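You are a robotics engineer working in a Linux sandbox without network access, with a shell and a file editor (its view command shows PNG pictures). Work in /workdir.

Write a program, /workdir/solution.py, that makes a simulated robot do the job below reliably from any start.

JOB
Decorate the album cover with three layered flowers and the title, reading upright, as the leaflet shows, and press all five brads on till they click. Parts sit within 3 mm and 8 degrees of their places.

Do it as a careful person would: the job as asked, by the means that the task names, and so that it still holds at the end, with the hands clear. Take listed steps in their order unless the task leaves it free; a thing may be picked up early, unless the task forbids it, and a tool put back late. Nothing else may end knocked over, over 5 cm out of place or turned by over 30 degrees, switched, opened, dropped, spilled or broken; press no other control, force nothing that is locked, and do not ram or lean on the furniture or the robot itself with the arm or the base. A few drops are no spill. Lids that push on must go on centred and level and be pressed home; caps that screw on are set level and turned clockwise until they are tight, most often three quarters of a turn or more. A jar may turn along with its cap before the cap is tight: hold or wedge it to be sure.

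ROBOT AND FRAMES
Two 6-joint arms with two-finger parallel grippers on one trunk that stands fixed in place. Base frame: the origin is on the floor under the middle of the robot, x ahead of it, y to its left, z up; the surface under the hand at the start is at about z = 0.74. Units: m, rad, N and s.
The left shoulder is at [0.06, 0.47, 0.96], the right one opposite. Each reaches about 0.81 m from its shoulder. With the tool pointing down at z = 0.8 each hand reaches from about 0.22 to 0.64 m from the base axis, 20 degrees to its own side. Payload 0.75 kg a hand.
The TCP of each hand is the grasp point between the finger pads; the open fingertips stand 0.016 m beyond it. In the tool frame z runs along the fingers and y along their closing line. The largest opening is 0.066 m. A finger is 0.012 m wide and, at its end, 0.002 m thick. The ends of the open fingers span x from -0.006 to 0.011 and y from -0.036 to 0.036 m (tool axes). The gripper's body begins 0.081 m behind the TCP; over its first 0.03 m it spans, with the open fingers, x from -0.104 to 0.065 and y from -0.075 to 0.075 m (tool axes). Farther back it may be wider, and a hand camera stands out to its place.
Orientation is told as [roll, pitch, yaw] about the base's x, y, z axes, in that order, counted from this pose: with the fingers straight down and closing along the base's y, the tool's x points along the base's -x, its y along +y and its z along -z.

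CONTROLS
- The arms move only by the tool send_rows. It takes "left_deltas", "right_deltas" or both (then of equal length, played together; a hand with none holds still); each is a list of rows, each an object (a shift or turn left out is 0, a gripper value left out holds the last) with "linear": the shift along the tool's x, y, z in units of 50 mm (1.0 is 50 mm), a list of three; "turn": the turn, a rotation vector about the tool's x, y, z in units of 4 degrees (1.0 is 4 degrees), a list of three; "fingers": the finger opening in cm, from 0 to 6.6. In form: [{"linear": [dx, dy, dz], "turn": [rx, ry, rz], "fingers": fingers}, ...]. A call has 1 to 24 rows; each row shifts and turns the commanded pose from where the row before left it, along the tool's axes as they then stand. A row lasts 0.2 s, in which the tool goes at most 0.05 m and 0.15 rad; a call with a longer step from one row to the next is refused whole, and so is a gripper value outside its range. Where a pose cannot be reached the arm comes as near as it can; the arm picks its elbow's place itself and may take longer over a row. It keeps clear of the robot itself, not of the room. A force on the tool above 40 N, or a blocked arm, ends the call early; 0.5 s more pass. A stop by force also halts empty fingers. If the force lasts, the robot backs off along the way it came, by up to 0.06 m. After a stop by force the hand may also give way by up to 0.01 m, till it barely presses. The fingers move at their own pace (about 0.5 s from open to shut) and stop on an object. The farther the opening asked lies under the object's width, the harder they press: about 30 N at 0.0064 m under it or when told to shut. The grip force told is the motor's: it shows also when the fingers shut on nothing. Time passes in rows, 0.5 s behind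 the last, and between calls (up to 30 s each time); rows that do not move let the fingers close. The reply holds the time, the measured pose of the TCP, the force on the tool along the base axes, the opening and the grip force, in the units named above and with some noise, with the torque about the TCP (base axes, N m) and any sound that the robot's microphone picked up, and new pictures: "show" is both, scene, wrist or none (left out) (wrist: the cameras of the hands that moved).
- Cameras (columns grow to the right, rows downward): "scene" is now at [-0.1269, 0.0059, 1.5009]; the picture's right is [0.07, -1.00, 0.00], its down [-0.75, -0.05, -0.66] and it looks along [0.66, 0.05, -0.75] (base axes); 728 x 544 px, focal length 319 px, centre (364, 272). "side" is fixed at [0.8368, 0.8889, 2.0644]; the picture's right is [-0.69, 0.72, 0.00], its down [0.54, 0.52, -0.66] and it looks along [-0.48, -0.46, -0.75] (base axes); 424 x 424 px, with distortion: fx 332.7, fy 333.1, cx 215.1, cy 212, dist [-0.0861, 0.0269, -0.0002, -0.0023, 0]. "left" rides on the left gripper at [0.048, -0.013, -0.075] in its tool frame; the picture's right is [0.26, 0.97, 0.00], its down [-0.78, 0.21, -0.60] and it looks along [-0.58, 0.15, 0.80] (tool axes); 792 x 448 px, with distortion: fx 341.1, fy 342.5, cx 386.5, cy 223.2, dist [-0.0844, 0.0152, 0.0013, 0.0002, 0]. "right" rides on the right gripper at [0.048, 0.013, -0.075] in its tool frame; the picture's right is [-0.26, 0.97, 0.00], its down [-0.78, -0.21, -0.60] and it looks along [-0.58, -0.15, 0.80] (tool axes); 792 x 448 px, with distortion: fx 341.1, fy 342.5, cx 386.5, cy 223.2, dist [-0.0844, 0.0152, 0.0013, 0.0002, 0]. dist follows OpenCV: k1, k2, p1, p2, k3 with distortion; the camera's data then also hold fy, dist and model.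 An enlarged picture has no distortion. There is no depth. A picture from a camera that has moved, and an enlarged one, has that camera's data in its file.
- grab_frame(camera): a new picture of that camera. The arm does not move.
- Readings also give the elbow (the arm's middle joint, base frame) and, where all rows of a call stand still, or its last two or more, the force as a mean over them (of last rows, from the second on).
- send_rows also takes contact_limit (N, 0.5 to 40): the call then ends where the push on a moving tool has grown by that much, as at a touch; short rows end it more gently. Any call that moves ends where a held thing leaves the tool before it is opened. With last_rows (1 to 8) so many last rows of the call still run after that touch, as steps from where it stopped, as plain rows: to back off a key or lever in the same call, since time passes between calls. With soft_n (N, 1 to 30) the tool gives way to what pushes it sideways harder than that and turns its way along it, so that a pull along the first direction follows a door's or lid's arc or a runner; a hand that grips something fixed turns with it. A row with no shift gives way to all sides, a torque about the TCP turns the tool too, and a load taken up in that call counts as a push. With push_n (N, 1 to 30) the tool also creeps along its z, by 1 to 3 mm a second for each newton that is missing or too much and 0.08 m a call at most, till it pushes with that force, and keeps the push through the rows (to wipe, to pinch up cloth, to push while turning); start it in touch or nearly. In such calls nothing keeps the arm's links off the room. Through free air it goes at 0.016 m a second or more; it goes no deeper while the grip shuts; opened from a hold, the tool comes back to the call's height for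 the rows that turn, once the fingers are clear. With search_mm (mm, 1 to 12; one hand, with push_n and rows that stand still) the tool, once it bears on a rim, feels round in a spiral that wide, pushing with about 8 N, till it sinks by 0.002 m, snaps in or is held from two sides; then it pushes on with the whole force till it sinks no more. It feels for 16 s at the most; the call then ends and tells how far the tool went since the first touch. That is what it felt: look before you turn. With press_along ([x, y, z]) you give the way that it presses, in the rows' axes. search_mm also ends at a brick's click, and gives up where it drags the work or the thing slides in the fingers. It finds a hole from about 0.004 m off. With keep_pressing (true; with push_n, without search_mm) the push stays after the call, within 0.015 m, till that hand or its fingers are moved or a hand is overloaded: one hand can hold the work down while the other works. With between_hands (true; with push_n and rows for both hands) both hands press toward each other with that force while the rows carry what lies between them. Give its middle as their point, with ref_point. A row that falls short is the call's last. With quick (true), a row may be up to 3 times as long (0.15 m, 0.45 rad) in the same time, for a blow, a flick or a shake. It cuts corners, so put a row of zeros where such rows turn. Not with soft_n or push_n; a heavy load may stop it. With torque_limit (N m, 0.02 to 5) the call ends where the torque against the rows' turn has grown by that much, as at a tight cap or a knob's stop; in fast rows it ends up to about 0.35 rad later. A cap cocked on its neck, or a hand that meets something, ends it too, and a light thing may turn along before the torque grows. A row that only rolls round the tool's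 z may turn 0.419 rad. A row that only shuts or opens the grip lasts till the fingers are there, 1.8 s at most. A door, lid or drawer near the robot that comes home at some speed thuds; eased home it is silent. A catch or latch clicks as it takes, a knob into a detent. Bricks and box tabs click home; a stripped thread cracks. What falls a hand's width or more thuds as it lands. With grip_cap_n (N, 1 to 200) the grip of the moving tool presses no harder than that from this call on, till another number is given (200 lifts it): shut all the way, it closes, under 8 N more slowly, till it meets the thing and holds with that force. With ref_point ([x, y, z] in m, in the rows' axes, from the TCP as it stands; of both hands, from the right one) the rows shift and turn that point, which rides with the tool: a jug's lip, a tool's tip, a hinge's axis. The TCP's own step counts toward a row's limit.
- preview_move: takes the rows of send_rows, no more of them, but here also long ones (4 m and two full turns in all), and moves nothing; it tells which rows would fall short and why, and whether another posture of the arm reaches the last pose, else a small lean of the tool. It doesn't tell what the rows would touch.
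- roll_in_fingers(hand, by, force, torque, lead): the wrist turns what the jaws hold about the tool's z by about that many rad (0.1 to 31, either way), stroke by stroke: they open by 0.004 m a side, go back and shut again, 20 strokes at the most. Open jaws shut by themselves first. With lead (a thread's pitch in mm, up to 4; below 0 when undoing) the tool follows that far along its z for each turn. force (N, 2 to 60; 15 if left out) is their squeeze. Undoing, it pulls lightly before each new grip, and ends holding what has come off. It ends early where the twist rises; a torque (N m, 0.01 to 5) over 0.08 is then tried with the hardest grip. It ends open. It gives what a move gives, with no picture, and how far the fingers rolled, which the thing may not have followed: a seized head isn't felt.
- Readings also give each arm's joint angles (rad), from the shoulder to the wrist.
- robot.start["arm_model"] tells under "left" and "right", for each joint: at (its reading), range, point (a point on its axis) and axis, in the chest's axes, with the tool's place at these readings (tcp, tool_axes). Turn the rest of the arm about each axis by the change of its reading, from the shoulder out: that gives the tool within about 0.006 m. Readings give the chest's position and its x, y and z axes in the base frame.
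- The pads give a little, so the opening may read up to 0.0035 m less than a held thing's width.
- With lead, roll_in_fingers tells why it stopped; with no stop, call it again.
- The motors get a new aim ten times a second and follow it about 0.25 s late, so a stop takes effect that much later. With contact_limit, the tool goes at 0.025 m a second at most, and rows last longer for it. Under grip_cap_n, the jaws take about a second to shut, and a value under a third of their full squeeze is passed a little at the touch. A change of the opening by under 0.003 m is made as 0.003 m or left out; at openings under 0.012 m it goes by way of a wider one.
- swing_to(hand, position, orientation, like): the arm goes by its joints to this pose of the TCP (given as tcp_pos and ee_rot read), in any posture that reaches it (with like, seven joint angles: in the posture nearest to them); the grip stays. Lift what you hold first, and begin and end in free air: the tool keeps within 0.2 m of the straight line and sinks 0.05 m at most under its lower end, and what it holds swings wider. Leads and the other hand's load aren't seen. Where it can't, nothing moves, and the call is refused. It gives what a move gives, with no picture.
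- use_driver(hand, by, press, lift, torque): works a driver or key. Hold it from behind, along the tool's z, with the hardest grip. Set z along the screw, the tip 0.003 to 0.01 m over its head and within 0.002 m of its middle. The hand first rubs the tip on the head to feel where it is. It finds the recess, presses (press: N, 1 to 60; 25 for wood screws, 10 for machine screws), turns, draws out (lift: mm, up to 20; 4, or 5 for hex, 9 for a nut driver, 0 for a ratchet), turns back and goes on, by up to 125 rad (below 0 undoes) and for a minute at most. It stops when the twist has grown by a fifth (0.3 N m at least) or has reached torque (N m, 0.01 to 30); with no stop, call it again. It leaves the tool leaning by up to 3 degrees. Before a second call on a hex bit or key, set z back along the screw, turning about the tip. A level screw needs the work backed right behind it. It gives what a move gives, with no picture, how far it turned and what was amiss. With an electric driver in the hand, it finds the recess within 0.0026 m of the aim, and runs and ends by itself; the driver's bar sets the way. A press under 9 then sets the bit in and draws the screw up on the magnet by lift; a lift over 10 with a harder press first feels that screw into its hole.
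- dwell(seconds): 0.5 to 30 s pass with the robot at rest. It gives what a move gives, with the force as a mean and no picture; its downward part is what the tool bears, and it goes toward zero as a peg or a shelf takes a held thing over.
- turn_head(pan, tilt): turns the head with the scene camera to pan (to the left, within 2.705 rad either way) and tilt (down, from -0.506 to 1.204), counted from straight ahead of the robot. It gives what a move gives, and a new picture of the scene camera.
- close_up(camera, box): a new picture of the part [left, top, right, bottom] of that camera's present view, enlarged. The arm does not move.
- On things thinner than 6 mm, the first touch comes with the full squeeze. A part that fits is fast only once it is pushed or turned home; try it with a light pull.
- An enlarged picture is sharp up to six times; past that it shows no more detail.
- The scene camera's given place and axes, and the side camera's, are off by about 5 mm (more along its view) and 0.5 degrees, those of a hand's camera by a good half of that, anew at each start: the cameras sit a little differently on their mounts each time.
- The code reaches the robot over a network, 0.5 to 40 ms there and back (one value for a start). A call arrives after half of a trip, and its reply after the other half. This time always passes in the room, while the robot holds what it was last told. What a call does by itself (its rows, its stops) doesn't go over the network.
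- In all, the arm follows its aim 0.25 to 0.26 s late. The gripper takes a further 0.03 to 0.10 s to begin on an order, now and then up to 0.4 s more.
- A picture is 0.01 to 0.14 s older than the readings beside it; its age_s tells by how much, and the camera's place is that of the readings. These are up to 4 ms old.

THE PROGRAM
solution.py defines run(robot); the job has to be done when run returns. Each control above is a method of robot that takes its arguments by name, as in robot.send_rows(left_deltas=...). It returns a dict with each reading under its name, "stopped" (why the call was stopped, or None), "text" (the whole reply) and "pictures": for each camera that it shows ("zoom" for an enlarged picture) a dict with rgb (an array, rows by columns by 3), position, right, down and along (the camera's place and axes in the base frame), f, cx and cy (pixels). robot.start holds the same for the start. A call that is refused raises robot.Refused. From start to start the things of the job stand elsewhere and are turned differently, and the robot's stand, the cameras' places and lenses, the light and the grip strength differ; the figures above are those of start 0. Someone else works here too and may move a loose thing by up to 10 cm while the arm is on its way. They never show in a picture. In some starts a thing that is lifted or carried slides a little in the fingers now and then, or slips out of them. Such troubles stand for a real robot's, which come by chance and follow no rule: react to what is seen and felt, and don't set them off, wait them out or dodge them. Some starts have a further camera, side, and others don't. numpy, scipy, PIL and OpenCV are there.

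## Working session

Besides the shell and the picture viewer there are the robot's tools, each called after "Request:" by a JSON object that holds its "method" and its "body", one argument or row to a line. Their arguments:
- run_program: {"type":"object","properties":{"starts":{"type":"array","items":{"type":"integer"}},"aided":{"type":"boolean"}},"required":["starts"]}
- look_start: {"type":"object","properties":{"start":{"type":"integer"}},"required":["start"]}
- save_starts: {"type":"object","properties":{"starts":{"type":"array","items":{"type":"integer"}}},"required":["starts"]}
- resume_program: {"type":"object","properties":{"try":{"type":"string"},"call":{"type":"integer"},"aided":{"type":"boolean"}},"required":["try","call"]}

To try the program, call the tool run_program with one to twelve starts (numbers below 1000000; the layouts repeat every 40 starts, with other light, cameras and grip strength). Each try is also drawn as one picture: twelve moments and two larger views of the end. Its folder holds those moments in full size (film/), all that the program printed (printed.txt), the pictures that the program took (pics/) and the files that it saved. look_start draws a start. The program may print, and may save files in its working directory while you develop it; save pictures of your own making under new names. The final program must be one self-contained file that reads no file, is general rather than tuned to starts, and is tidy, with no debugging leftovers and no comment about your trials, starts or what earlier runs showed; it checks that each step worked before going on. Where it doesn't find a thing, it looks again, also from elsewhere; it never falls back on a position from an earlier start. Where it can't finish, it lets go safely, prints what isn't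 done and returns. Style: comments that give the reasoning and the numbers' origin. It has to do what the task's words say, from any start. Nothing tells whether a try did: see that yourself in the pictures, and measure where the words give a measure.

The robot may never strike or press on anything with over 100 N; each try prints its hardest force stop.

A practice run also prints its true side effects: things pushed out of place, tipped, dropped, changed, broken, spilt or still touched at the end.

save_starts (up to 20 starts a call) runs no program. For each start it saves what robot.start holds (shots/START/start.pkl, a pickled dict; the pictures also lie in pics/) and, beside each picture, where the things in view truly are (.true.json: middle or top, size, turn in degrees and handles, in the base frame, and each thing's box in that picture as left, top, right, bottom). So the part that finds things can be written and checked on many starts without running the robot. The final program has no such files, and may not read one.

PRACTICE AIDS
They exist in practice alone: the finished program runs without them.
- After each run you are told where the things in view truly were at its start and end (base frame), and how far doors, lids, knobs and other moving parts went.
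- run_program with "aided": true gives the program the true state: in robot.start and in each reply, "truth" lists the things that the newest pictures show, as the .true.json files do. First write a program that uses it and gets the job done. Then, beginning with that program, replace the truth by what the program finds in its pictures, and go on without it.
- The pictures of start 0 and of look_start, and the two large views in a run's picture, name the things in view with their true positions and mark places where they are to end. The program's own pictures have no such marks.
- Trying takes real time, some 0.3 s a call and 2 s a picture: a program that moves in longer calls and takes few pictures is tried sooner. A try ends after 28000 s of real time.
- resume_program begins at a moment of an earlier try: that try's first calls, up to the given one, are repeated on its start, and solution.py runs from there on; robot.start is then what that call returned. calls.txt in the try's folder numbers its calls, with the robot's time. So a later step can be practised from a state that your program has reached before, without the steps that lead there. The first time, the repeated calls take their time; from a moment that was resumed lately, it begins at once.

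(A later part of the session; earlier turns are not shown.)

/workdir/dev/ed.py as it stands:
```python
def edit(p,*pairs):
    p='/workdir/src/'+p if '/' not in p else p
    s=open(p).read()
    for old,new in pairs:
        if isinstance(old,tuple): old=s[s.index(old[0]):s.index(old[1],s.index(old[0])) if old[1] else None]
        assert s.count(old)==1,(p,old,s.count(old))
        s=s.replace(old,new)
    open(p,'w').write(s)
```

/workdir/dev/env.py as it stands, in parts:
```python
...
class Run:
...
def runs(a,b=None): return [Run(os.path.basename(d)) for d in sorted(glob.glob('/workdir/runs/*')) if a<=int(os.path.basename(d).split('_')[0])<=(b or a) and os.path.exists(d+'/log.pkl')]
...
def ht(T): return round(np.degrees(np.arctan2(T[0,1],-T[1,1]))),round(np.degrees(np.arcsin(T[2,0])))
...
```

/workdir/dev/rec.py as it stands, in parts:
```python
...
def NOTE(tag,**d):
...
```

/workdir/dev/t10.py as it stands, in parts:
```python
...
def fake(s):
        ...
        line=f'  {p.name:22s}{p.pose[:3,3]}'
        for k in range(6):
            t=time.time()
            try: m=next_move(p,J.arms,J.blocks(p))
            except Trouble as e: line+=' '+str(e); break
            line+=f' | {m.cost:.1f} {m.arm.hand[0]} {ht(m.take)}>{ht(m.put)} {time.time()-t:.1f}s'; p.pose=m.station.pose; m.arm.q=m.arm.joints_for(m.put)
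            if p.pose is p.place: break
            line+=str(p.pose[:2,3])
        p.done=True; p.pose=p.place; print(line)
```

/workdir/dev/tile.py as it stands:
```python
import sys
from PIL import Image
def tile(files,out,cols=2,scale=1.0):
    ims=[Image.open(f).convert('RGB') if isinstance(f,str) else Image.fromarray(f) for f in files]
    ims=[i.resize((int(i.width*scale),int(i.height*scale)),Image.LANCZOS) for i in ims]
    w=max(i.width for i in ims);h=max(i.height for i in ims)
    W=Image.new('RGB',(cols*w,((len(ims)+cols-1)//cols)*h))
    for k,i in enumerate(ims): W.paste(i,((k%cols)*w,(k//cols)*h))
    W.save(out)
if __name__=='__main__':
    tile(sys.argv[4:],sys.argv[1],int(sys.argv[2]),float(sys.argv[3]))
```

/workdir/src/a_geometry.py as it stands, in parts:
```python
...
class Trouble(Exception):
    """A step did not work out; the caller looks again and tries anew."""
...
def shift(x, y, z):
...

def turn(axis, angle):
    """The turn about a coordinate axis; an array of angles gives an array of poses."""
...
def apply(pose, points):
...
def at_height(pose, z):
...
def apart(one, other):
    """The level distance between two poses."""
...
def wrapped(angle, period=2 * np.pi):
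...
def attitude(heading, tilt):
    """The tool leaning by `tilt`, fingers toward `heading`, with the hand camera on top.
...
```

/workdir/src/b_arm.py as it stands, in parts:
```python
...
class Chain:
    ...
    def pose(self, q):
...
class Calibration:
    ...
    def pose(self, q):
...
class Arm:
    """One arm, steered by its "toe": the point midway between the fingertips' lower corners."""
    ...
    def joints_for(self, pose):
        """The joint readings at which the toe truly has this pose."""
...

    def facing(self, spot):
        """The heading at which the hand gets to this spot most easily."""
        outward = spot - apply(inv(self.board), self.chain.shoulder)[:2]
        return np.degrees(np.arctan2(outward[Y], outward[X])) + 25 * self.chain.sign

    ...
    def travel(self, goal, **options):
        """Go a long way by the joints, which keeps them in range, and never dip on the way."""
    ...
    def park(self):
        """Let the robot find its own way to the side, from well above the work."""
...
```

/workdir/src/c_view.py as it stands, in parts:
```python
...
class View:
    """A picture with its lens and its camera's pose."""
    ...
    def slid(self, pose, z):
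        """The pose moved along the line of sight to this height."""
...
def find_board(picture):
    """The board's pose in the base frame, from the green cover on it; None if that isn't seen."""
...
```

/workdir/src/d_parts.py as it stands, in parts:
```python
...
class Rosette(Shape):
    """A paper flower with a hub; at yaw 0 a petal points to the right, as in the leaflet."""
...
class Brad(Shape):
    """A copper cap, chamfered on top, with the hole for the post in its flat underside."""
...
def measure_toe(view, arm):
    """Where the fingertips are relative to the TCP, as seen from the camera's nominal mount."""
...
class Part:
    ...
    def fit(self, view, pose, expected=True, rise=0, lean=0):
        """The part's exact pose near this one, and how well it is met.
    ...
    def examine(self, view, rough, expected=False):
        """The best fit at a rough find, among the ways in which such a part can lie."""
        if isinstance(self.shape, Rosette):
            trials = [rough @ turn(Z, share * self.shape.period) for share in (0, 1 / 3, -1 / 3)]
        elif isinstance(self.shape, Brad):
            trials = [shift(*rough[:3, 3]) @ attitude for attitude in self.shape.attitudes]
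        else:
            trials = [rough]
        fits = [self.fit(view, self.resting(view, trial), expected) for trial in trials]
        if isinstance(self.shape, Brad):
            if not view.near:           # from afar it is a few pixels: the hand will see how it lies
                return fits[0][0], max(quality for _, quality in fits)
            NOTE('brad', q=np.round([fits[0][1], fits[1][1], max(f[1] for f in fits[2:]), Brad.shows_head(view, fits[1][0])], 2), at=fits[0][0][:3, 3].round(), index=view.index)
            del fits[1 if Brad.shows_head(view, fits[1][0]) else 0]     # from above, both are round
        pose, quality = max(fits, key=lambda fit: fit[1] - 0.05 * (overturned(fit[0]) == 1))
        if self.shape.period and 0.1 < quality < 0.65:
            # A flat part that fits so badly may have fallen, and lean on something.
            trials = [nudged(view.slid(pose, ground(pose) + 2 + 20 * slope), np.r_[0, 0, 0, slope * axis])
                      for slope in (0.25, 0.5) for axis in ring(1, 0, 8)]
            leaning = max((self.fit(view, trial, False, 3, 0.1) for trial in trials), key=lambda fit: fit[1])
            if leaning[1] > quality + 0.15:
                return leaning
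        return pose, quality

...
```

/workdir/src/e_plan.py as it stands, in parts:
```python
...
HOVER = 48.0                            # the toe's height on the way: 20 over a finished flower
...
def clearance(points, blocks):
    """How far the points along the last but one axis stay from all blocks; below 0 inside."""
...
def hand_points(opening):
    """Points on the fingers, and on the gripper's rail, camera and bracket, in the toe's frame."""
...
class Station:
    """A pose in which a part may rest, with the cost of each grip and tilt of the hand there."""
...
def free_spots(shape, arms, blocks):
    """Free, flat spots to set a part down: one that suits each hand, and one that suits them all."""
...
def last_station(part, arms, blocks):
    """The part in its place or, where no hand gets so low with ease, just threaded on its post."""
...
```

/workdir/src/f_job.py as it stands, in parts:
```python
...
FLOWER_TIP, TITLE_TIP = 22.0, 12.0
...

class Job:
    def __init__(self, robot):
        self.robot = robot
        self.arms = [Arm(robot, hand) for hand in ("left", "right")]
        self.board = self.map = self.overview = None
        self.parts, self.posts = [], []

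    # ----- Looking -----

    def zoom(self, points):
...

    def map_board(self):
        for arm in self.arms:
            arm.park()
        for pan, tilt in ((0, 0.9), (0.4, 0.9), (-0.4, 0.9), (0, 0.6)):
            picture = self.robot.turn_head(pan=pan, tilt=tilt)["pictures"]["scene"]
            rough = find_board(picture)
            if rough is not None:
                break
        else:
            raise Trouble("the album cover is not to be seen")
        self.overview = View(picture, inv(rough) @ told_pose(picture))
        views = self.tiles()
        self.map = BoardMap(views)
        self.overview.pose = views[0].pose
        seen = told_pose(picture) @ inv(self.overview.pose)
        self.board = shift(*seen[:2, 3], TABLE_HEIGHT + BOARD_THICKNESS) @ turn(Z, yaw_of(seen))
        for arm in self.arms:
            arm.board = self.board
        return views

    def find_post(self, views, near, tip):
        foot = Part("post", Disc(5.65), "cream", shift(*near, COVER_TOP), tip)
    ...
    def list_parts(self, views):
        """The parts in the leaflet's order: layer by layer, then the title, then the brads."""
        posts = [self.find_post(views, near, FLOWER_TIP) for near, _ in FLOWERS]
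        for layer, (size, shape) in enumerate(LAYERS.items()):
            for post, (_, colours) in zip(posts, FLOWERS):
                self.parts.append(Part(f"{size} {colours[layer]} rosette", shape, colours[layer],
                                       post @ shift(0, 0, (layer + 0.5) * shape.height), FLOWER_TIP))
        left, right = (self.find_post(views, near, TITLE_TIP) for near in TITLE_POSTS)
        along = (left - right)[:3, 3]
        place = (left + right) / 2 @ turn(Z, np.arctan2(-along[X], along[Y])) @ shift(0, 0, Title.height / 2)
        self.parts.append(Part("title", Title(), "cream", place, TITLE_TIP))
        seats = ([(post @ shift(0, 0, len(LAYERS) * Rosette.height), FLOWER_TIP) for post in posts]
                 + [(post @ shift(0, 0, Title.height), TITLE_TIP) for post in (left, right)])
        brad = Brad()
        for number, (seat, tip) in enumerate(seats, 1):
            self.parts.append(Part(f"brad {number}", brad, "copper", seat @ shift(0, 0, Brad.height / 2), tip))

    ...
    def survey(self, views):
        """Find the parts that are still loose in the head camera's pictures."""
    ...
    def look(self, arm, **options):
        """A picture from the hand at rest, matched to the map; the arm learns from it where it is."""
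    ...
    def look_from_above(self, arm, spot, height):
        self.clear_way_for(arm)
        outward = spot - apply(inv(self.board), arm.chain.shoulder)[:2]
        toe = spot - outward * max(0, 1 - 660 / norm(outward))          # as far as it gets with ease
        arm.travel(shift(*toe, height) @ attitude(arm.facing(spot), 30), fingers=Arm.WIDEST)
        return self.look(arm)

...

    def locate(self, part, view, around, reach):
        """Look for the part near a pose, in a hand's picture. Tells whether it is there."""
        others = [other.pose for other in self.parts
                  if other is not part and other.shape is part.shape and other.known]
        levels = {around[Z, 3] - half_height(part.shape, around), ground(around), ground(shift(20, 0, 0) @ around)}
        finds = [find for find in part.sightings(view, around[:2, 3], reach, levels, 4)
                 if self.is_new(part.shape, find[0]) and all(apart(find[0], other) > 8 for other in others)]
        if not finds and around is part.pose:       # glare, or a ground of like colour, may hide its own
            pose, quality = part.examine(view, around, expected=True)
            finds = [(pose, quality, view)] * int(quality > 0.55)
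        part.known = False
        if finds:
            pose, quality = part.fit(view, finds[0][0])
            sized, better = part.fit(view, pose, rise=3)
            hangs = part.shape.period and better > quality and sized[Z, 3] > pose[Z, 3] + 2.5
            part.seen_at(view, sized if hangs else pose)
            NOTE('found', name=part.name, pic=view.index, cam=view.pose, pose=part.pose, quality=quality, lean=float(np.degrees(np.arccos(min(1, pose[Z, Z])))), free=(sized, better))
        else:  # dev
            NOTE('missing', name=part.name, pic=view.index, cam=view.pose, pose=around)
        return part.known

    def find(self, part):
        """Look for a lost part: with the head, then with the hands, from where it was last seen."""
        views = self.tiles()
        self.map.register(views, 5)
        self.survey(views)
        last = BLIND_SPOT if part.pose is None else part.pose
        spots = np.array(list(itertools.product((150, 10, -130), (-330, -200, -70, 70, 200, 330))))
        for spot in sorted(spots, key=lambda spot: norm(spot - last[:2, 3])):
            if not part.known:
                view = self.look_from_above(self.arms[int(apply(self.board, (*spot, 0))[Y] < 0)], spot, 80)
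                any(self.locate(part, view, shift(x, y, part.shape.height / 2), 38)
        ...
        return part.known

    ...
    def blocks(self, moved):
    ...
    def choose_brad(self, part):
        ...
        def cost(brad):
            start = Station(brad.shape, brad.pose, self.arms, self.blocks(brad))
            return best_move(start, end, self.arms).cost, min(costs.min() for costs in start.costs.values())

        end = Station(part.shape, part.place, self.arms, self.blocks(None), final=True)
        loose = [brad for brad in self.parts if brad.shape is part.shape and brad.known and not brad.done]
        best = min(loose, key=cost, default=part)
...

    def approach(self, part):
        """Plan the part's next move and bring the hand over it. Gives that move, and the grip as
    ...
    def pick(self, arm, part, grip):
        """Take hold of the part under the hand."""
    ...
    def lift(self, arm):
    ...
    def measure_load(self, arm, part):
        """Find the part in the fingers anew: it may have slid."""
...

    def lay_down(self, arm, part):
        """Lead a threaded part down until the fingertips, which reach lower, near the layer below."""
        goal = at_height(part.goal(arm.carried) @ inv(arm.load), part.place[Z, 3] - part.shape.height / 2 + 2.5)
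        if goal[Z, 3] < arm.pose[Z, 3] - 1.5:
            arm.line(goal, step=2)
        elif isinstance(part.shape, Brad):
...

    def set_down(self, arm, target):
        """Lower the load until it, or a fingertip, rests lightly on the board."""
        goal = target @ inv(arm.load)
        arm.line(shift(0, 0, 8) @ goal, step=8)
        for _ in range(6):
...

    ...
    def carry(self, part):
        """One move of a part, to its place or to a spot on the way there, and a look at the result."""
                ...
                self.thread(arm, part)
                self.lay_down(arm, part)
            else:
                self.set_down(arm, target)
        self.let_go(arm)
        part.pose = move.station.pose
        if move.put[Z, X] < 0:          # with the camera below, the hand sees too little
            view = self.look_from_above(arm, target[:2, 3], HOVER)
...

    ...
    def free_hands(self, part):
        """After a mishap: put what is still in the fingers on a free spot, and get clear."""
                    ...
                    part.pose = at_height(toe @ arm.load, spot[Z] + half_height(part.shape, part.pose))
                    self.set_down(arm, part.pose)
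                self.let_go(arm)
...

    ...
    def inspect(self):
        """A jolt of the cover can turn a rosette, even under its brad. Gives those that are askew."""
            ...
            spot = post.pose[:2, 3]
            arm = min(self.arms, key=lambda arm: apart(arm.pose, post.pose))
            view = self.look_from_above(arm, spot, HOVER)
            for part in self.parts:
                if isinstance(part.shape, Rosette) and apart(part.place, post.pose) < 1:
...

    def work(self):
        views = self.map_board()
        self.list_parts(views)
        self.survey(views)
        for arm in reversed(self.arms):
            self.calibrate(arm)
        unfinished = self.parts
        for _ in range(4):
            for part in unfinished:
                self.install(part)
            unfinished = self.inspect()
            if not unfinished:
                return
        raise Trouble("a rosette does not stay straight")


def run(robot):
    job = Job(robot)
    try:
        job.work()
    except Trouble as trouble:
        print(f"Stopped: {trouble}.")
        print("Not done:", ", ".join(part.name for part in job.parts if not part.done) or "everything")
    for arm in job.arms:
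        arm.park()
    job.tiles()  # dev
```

```bash
cd /workdir; python - <<'E'
import sys; sys.path.insert(0,'dev')
from ed import edit
edit('/workdir/dev/t10.py',("if p.pose is p.place: break","worst=max(worst,m.cost)\n            if m.station.final: line+=f' z{p.pose[2,3]}'; break"),
("        for k in range(6):","        worst=0\n        for k in range(6):"),("line+=' '+str(e); break","line+=' '+str(e); worst=99; break"),("p.pose=p.place; print(line)","p.pose=p.place\n        if worst>12: print(line)"))
from t10 import *
J=fake(22); p=J.parts[1]; a=J.arms[1]; B=J.blocks(p)
for z in (18,20):
  for h in (18,22,36,50,54):
    o=[]
    for t in (46,48,50,52):
        T=shift(95,-55,z)@turn(Z,np.radians(h))@shift(-3,0,0)@attitude(0,t); q=a.joints_for(T)
        o.append(f"t{t} room {1.2217-q[1]:.3f} q4 {q[4]:.2f} q5 {q[5]:.2f} body {clearance(apply(T,hand_points(50)[1]),B):.1f}")
    print(z,h,' | '.join(o))
E
```

```text
18 18 t46 room -0.084 q4 0.69 q5 -2.48 body 4.0 | t48 room -0.045 q4 0.61 q5 -2.40 body 0.2 | t50 room -0.019 q4 0.55 q5 -2.31 body -0.8 | t52 room -0.001 q4 0.50 q5 -2.20 body -5.7
18 22 t46 room -0.041 q4 0.61 q5 -2.57 body 4.0 | t48 room -0.011 q4 0.54 q5 -2.50 body -0.9 | t50 room 0.011 q4 0.47 q5 -2.41 body -2.0 | t52 room 0.027 q4 0.42 q5 -2.30 body -5.7
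18 36 t46 room 0.012 q4 0.49 q5 -3.12 body 9.5 | t48 room 0.035 q4 0.41 q5 -3.11 body 7.1 | t50 room 0.053 q4 0.34 q5 -3.11 body 2.2 | t52 room 0.067 q4 0.27 q5 -3.10 body -2.7
18 50 t46 room -0.032 q4 0.59 q5 2.61 body 12.0 | t48 room -0.003 q4 0.52 q5 2.54 body 7.1 | t50 room 0.018 q4 0.45 q5 2.45 body 2.2 | t52 room 0.033 q4 0.40 q5 2.34 body -2.7
18 54 t46 room -0.069 q4 0.66 q5 2.50 body 12.0 | t48 room -0.034 q4 0.59 q5 2.42 body 7.1 | t50 room -0.009 q4 0.52 q5 2.33 body 2.2 | t52 room 0.008 q4 0.47 q5 2.23 body -2.7
20 18 t46 room -0.080 q4 0.69 q5 -2.48 body 6.0 | t48 room -0.041 q4 0.61 q5 -2.40 body 1.1 | t50 room -0.015 q4 0.55 q5 -2.31 body 0.1 | t52 room 0.004 q4 0.50 q5 -2.21 body -3.7
20 22 t46 room -0.037 q4 0.61 q5 -2.58 body 6.0 | t48 room -0.006 q4 0.54 q5 -2.50 body 1.1 | t50 room 0.015 q4 0.48 q5 -2.41 body -2.0 | t52 room 0.031 q4 0.42 q5 -2.31 body -3.7
20 36 t46 room 0.016 q4 0.49 q5 -3.12 body 9.5 | t48 room 0.040 q4 0.41 q5 -3.11 body 9.1 | t50 room 0.058 q4 0.34 q5 -3.11 body 4.2 | t52 room 0.071 q4 0.27 q5 -3.10 body -0.7
20 50 t46 room -0.028 q4 0.59 q5 2.61 body 14.0 | t48 room 0.001 q4 0.52 q5 2.54 body 9.1 | t50 room 0.022 q4 0.46 q5 2.45 body 4.2 | t52 room 0.038 q4 0.40 q5 2.34 body -0.7
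20 54 t46 room -0.065 q4 0.66 q5 2.50 body 14.0 | t48 room -0.029 q4 0.59 q5 2.42 body 9.1 | t50 room -0.005 q4 0.53 q5 2.33 body 4.2 | t52 room 0.013 q4 0.48 q5 2.23 body -0.7
```

```bash
cd /workdir; grep -n "grips\|36" runs/0{08,09,10}_*/solution.py runs/011_start15/solution.py | grep -v 360 | head -20; python - <<'E'
import sys; sys.path.insert(0,'dev')
from env import *
st=pickle.load(open('shots/22/start.pkl','rb')); m=st['arm_model']['right']; print([j['range'] for j in m['joints']] if 'joints' in m else m)
for r in runs(8,11):
    print(r.dir[-12:],set(d['tag'] for d in r.log))
E
```

```text
runs/009_start0/solution.py:150:            v=max(views,key=lambda v:-np.abs((v.project(p)-[364,272])/[364,272]).max())
{'at': [0.91333, 0.33371, 0.0, 1.30149, 0.00035, 1.51896, 0.91141], 'range': [[-3.05433, 3.05433], [-1.81514, 1.22173], [0.0, 0.0], [0.03491, 3.10669], [-3.05433, 3.05433], [-1.8326, 2.19911], [-3.05433, 3.05433]], 'point': [[0.06, -0.47, -0.0481], [0.06, -0.47, 0.0], [0.06, -0.47, 0.0], [0.1544, -0.3477, 0.2639], [0.2764, -0.1897, 0.251], [0.3374, -0.1107, 0.2446], [0.3365, -0.1117, 0.1399]], 'axis': [[0.0, 0.0, 1.0], [-0.7916, 0.6111, 0.0], [0.0, 0.0, 0.0], [-0.7916, 0.6111, 0.0], [0.6098, 0.7899, -0.0645], [-0.7916, 0.6111, 0.0004], [-0.0081, -0.0099, -0.9999]], 'slides': [False, False, False, False, False, False, False], 'tcp': [0.3358, -0.1127, 0.0449], 'tool_axes': [[-1.0, -0.0012, 0.0074], [-0.0013, 1.0, -0.0098], [-0.0073, -0.0099, -0.9999]]}
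s/008_start0 {'wig0.002', 'n6', 'n12', 'n3', 'wig0.0002', 'n24', 'wig0', 'move', 'wig2e-05', 'wig0.0005'}
s/009_start0 {'fingers', 'move', 'map', 'side', 'top', 'finger', 'cal'}
s/010_start4 {'look', 'call', 'settled', 'map', 'follow', 'start'}
/011_start15 {'look', 'call', 'settled', 'map', 'follow', 'start', 'press'}
/011_start16 {'look', 'call', 'settled', 'map', 'follow', 'start', 'press'}
/011_start23 {'look', 'call', 'settled', 'map', 'follow', 'start', 'press'}
/011_start25 {'look', 'call', 'settled', 'map', 'follow', 'start', 'press'}
/011_start28 {'look', 'call', 'settled', 'map', 'follow', 'start', 'press'}
/011_start31 {'look', 'call', 'settled', 'map', 'follow', 'start', 'press'}
```

```bash
cd /workdir; python - <<'E'
import sys; sys.path.insert(0,'dev')
from env import *
for r in runs(10,11):
    C=r['call']; out=[]
    for i,d in enumerate(C):
        for h in('left','right'):
            rows=d['kw'].get(h+'_deltas')
            if rows and rows[0].get('fingers')==0:
                rep=d['reply']; tcp=np.array(rep[h+'_tcp_pos']); ys=[]
                R=Rotation.from_euler('xyz',rep[h+'_ee_rot']).as_matrix()@np.diag([-1,1,-1])
                for e in C[i-1:i+5]:
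                    t=min([t for t in e['reply'].get('truth') or [] if 'rosette' in t['name'] and 'centre' in t],key=lambda t:norm(np.array(t['centre'])-e['reply'][h+'_tcp_pos']),default=None)
                    ys.append(t and (t.get('yaw'),t.get('tilt')))
                print(r.dir[-7:],h,t and t['name'][:6],ht(R),rep[h+'_width'],ys)
E
```

```text
(no output)
```

```bash
cd /workdir; python - <<'E'
import sys; sys.path.insert(0,'dev')
from env import *
for r in runs(12,12):
    C={d['call']:d for d in r['call']}
    for g in r['gripped']:
        if 'rosette' not in g['name']: continue
        ys=[]
        for c in range(g['call']-8,g['call']+9):
            if c in C and C[c]['reply']['pictures']:
                hand=list(C[c]['reply']['pictures'])[0]
                t=min([t for t in C[c]['reply'].get('truth') or [] if g['name'].split()[0] in t['name'] and 'centre' in t],key=lambda t:norm(np.array(t['centre'])-C[c]['reply'].get(hand+'_tcp_pos',0)),default=None)
                ys.append(t and (t['yaw']+90,t.get('tilt')))
        h=ht(g['toe'])[0]
        print(r.dir[-7:],g['name'][:12],h,'off flat',round(wrapped(h-(ys[0] or [0])[0]-18,36)),round(g['width'],1),ys)
E
```

```text
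start12 large yellow -18 off flat 0 48.6 [(0.0, 0), (0.0, 0), (0.0, 0), (1.0, 1), (-1.0, 1)]
start12 large red ro 19 off flat 1 48.6 [(0.0, 0), (0.0, 0), (0.0, 1), (-60.0, 1), (-60.0, 1)]
start12 large white  -18 off flat -13 48.6 [(-59.0, 0), (0.0, 0), (0.0, 0), (0.0, 2), (7.0, 1)]
start12 medium orang -19 off flat -1 36.9 [(0.0, 0), (0.0, 0), (0.0, 0), (0.0, 1), (-1.0, 0)]
start12 medium pink  19 off flat 1 36.9 [(0.0, 0), (0.0, 0), (0.0, 0), (31.0, 1), (31.0, 1)]
start12 medium brown 17 off flat 0 36.9 [(-1.0, 0), (1.0, 0), (1.0, 1)]
start12 small white  51 off flat -3 26.3 [(0.0, 0), (4.0, 0), (-3.0, 1)]
start19 large yellow -90 off flat 0 48.7 [(0.0, 0), (0.0, 1), (0.0, 1), (0.0, 1)]
start19 large red ro -89 off flat 1 48.7 [(0.0, 0), (0.0, 0), (0.0, 0), (-3.0, 1), (-2.0, 1)]
```

```bash
cd /workdir; python - <<'E'
import sys; sys.path.insert(0,'dev')
from env import *
r=Run('011_start15'); d=r['call'][60]; print(d.keys(), d.get('name'), list(d['kw'].keys()), list(d['reply'].keys()))
E
grep -n "def pick" -A32 runs/011_start15/solution.py | head -60; head -c 2500 runs/011_start15/printed.txt
```

```text
dict_keys(['tag', 'call', 'npic', 'name', 'kw', 'reply']) send_rows ['left_deltas'] ['stopped', 'text', 'time_s', 'left_tcp_pos', 'left_ee_rot', 'left_force', 'left_mean force', 'left_wrist_torque', 'left_width', 'left_gripper_force', 'left_joint angles', 'left_elbow', 'right_tcp_pos', 'right_ee_rot', 'right_force', 'right_mean force', 'right_wrist_torque', 'right_width', 'right_gripper_force', 'right_joint angles', 'right_elbow', "left joints allow a turn about the tool's z of", 'chest position', 'chest axes', 'head pan, tilt', 'truth', 'pictures']
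the right arm was stopped: stopped in row 1 (right hand): the force on the tool passed its limit at 42 N (the readings are from after the stop); the commanded pose is now the measured one
real 217 cpu 13 {'swing_to': [4, 9], 'grab_frame+pic': [1, 2], 'close_up+pic': [7, 9], 'send_rows': [99, 143], 'send_rows+pic': [19, 41]}
```

```bash
cd /workdir; python - <<'E'
import sys; sys.path.insert(0,'dev')
from env import *
for r in runs(10,11):
    C=r['call']; out=[]
    for i,d in enumerate(C):
        for h in('left','right'):
            w=lambda d:d['reply'].get(h+'_gripper_force',0)
            if i and w(d)>4 and w(C[i-1])<4:
                rep=d['reply']; ys=[]
                R=Rotation.from_euler('xyz',rep[h+'_ee_rot']).as_matrix()@np.diag([-1,1,-1])
                for e in C[i-8:i+8]:
                    if not e['reply']['pictures'] or h+'_tcp_pos' not in e['reply']: continue
                    t=min([t for t in e['reply'].get('truth') or [] if 'rosette' in t['name'] and 'centre' in t],key=lambda t:norm(np.array(t['centre'])-e['reply'][h+'_tcp_pos']),default=None)
                    ys.append(t and (t.get('yaw')+90,t.get('tilt')))
                if rep[h+'_width']>.02: print(r.dir[-7:],h,t and t['name'][:6],ht(R),rep[h+'_width'],w(d),ys)
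E
```

```text
(no output)
```

```bash
cd /workdir; python - <<'E'
import sys; sys.path.insert(0,'dev')
from ed import edit
edit('d_parts.py',
('''            if leaning[1] > quality + 0.15:
''','''            if leaning[1] > max(quality, self.fit(view, pose, False, 3)[1]) + 0.15:
'''))
edit('f_job.py',
('''class Job:
''','''def try_in_turn(step, *choices):
    """Try a step with one choice of arguments after the other, until it works."""
    for arguments in choices[:-1]:
        try:
            return step(*arguments)
        except Trouble as trouble:
            print(f"Looking again: {trouble}.")
    return step(*choices[-1])


class Job:
'''),
(('    def map_board(self):','        self.overview = View('),'''    def map_board(self, pan, tilt):
        """Find the board, its marks, the posts and the parts, with the head turned like this."""
        for arm in self.arms:
            arm.park()
        picture = self.robot.turn_head(pan=pan, tilt=tilt)["pictures"]["scene"]
        rough = find_board(picture)
        if rough is None:
            raise Trouble("the album cover is not to be seen")
'''),
('''            arm.board = self.board
        return views
''','''            arm.board = self.board
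        self.list_parts(views)
        self.survey(views)
'''),
('''        posts = [self.find_post(views, near, FLOWER_TIP)''','''        self.parts, self.posts = [], []
        posts = [self.find_post(views, near, FLOWER_TIP)'''),
(('        outward = spot - apply(inv(self.board), arm.chain.shoulder)[:2]','    def locate('),'''        outward = arm.outward(spot)
        # For a far spot the hand leans more, which takes it farther and turns its camera outward.
        tilt = np.interp(norm(outward), (650, 750), (30, 46))
        distance = min(norm(outward), 550 + 216 * np.sin(np.radians(tilt)))
        toe = spot - outward * (1 - distance / norm(outward))
        self.lift(arm)
        arm.travel(shift(*toe, height) @ attitude(arm.facing(spot), tilt), fingers=Arm.WIDEST)
        return self.look(arm)

    def nearest_arm(self, spot):
        return min(self.arms, key=lambda arm: norm(arm.outward(spot)))

    def calibrate(self, arm, x):
        """The first sightings, over the ferns, which unlike the grid don't repeat."""
        views = [self.look_from_above(arm, spot, height)
                 for spot, height in (((x, -50 * arm.chain.sign), 80), ((60 - x, 0), 55))]
        toe, quality = max((measure_toe(view, arm) for view in views), key=lambda fit: fit[1])
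        NOTE('toe', hand=arm.hand, toe=toe, quality=quality)
        if quality < 0.5:
            raise Trouble(f"the {arm.hand} hand's fingertips are not seen")
        arm.toe = toe
        # The camera tells the fingertips' distance only roughly; a light touch on the board tells
        # it well. They touch about 1 mm before the corners that the pictures show.
        spot = free_spots(Brad(), [arm], self.blocks(None))[0] + (0, 0, 1)
        touch = shift(*spot) @ attitude(arm.facing(spot[:2]), 30)
        arm.travel(at_height(touch, HOVER), fingers=Brad.width)
        self.set_down(arm, touch)
        view = self.look(arm)
        NOTE('touch', hand=arm.hand, miss=arm.pose[Z, 3] - spot[Z], force=arm.reply[arm.hand + '_force'])
        if abs(arm.pose[Z, 3] - spot[Z]) < 3.5:
            arm.toe = inv(arm.tool) @ view.slid(arm.pose, spot[Z])
        self.lift(arm)

'''),
('self.look_from_above(self.arms[int(apply(self.board, (*spot, 0))[Y] < 0)], spot, 80)','self.look_from_above(self.nearest_arm(spot), spot, 80)'),
('''min(costs.min() for costs in start.costs.values())
''','''start.least_cost
'''),
('''        end = Station(part.shape, part.place, self.arms, self.blocks(None), final=True)
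''','''        end = last_station(part, self.arms, self.blocks(None))
'''),
('''    def lay_down(self, arm, part):
        """Lead a threaded part down until the fingertips, which reach lower, near the layer below."""
        goal = at_height(part.goal(arm.carried) @ inv(arm.load), part.place[Z, 3] - part.shape.height / 2 + 2.5)
''','''    def lay_down(self, arm, part, level):
        """Lead a threaded part down toward this level, but keep the fingertips off the layer below."""
        goal = at_height(part.goal(arm.carried) @ inv(arm.load), level - part.shape.height / 2 + 2.5)
'''),
('''    def set_down(self, arm, target):
        """Lower the load until it, or a fingertip, rests lightly on the board."""
        goal = target @ inv(arm.load)
''','''    def set_down(self, arm, goal):
        """Lower the hand until its load, or a fingertip, rests lightly on the board."""
'''),
('self.lay_down(arm, part)','self.lay_down(arm, part, target[Z, 3])'),
('self.set_down(arm, target)','self.set_down(arm, target @ inv(arm.load))'),
('self.set_down(arm, part.pose)','self.set_down(arm, part.pose @ inv(arm.load))'),
('        part.pose = move.station.pose\n','        part.pose = part.place if move.station.final else move.station.pose\n'),
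('''            arm = min(self.arms, key=lambda arm: apart(arm.pose, post.pose))
            view = self.look_from_above(arm, spot, HOVER)
''','''            view = self.look_from_above(self.nearest_arm(spot), spot, HOVER)
'''),
('''        views = self.map_board()
        self.list_parts(views)
        self.survey(views)
        for arm in reversed(self.arms):
            self.calibrate(arm)
''','''        try_in_turn(self.map_board, (0, 0.9), (0.3, 0.85), (-0.3, 0.85), (0, 0.7))
        for arm in reversed(self.arms):
            try_in_turn(self.calibrate, (arm, -10), (arm, 20), (arm, 50))
'''),
('unfinished = self.inspect()','unfinished = try_in_turn(self.inspect, (), ())'),
)
edit('b_arm.py',
('''    def facing(self, spot):
        """The heading at which the hand gets to this spot most easily."""
        outward = spot - apply(inv(self.board), self.chain.shoulder)[:2]
''','''    def outward(self, spot):
        """The level way from the shoulder to a spot."""
        return spot - apply(inv(self.board), self.chain.shoulder)[:2]

    def facing(self, spot):
        """The heading at which the hand gets to this spot most easily."""
        outward = self.outward(spot)
'''))
open('dev/x2.py','w').write('''
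def work(self):
    self.map_board(0,0.9)
    for arm in reversed(self.arms): self.calibrate(arm,-10)
    if self.board[0,3]>540:
        for part,offs in zip(self.parts[:9],[(12,),(18,),(14,),(-14,),(18,),(8,),(14,),(18,),(-10,)]):
            g=Rosette.grips
            for off in offs:
                Rosette.grips=g+off
                try:
                    part.place=shift(-15,58,5.5) if 'small' not in part.name else shift(-10,-82,15)
                    move,grip=self.approach(part); self.pick(move.arm,part,grip); self.lift(move.arm); self.measure_load(move.arm,part); self.robot.dwell(seconds=10); self.measure_load(move.arm,part); self.free_hands(part); self.locate(part,self.look(move.arm),part.pose,25)
                except Trouble as e: print(e); self.free_hands(part)
            Rosette.grips=g
        return
    brads=self.parts[10:]
    for p in brads:
        if not p.known: self.find(p)
    for part in [p for p in brads if p.known and p.pose[0,3]>166]:
        part.place=brads[1].place
        for k in range(4):
            try:
                self.free_hands(part)
                if not part.known and not self.find(part): break
                if part.pose[2,3]>0: break
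                self.carry(part)
            except Trouble as e: print(e); NOTE('trouble',text=str(e)); part.known=False
Job.work=work
''')
E
python dev/build.py x2.py rec.py; python dev/t10.py 21 33 25 0 11
```

```text
start 21 [465. -20.]
  brad 1                [ 182. -275.  -13.] | 19.9 r (0, 15, 0)>(-20, 15, 0) 7.6s[  20. -300.] | 14.3 r (130, 40, 0)>(120, -48, 0) 3.2s[  20. -300.] | 9.2 r (120, 40, 0)>(-170, -48, 0) 3.0s[-120.   70.] | 3.9 l (30, 33, 0)>(-30, 33, 0) 0.5s z23.0
  brad 4                [180. -72. -13.] | 26.3 r (10, 29, -10)>(30, 30, 0) 7.4s[-120.   70.] | 3.2 r (30, 30, 0)>(20, 30, 0) 0.6s z12.0
start 33 [415. -20.]
  brad 2                [ 173. -129.  -13.] | 21.9 r (0, 12, 0)>(50, 12, 0) 6.5s[-120.   70.] | 3.8 r (100, 27, 0)>(80, 27, 0) 0.6s z23.0
start 25 [415. -20.]
  brad 4                [ 182. -176.  -13.] | 20.0 r (0, 15, 0)>(0, 15, 0) 7.1s[ -20. -150.] | 14.6 r (-30, 40, 0)>(-30, -48, 0) 2.6s[ -20. -150.] | 9.0 r (-30, 40, 0)>(-40, -48, 0) 2.3s[ -20. -150.] | 3.7 r (-50, 27, 0)>(-20, 27, 0) 0.6s z12.0
start 0 [465.  30.]
  brad 4                [ 184. -215.  -13.] | 23.1 r (10, 24, -10)>(20, 24, 0) 6.0s[-120.  -70.] | 13.9 r (-30, 40, 0)>(-60, -48, 0) 2.4s[-110. -160.] | 8.8 r (-60, 40, 0)>(-50, -48, 0) 2.5s[-120.  -70.] | 3.4 l (-40, 24, 0)>(-30, 24, 0) 0.7s z12.0
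start 11 [415.  30.]
  brad 1                [ 200. -147.  -11.] | 14.8 r (0, 33, 0)>(-30, 33, 0) 3.0s[ -60. -160.] | 8.6 r (-30, 40, 0)>(-90, -48, 0) 3.4s[ 40. -30.] | 3.3 l (-90, 27, 0)>(-80, 27, 0) 0.7s z23.0
```

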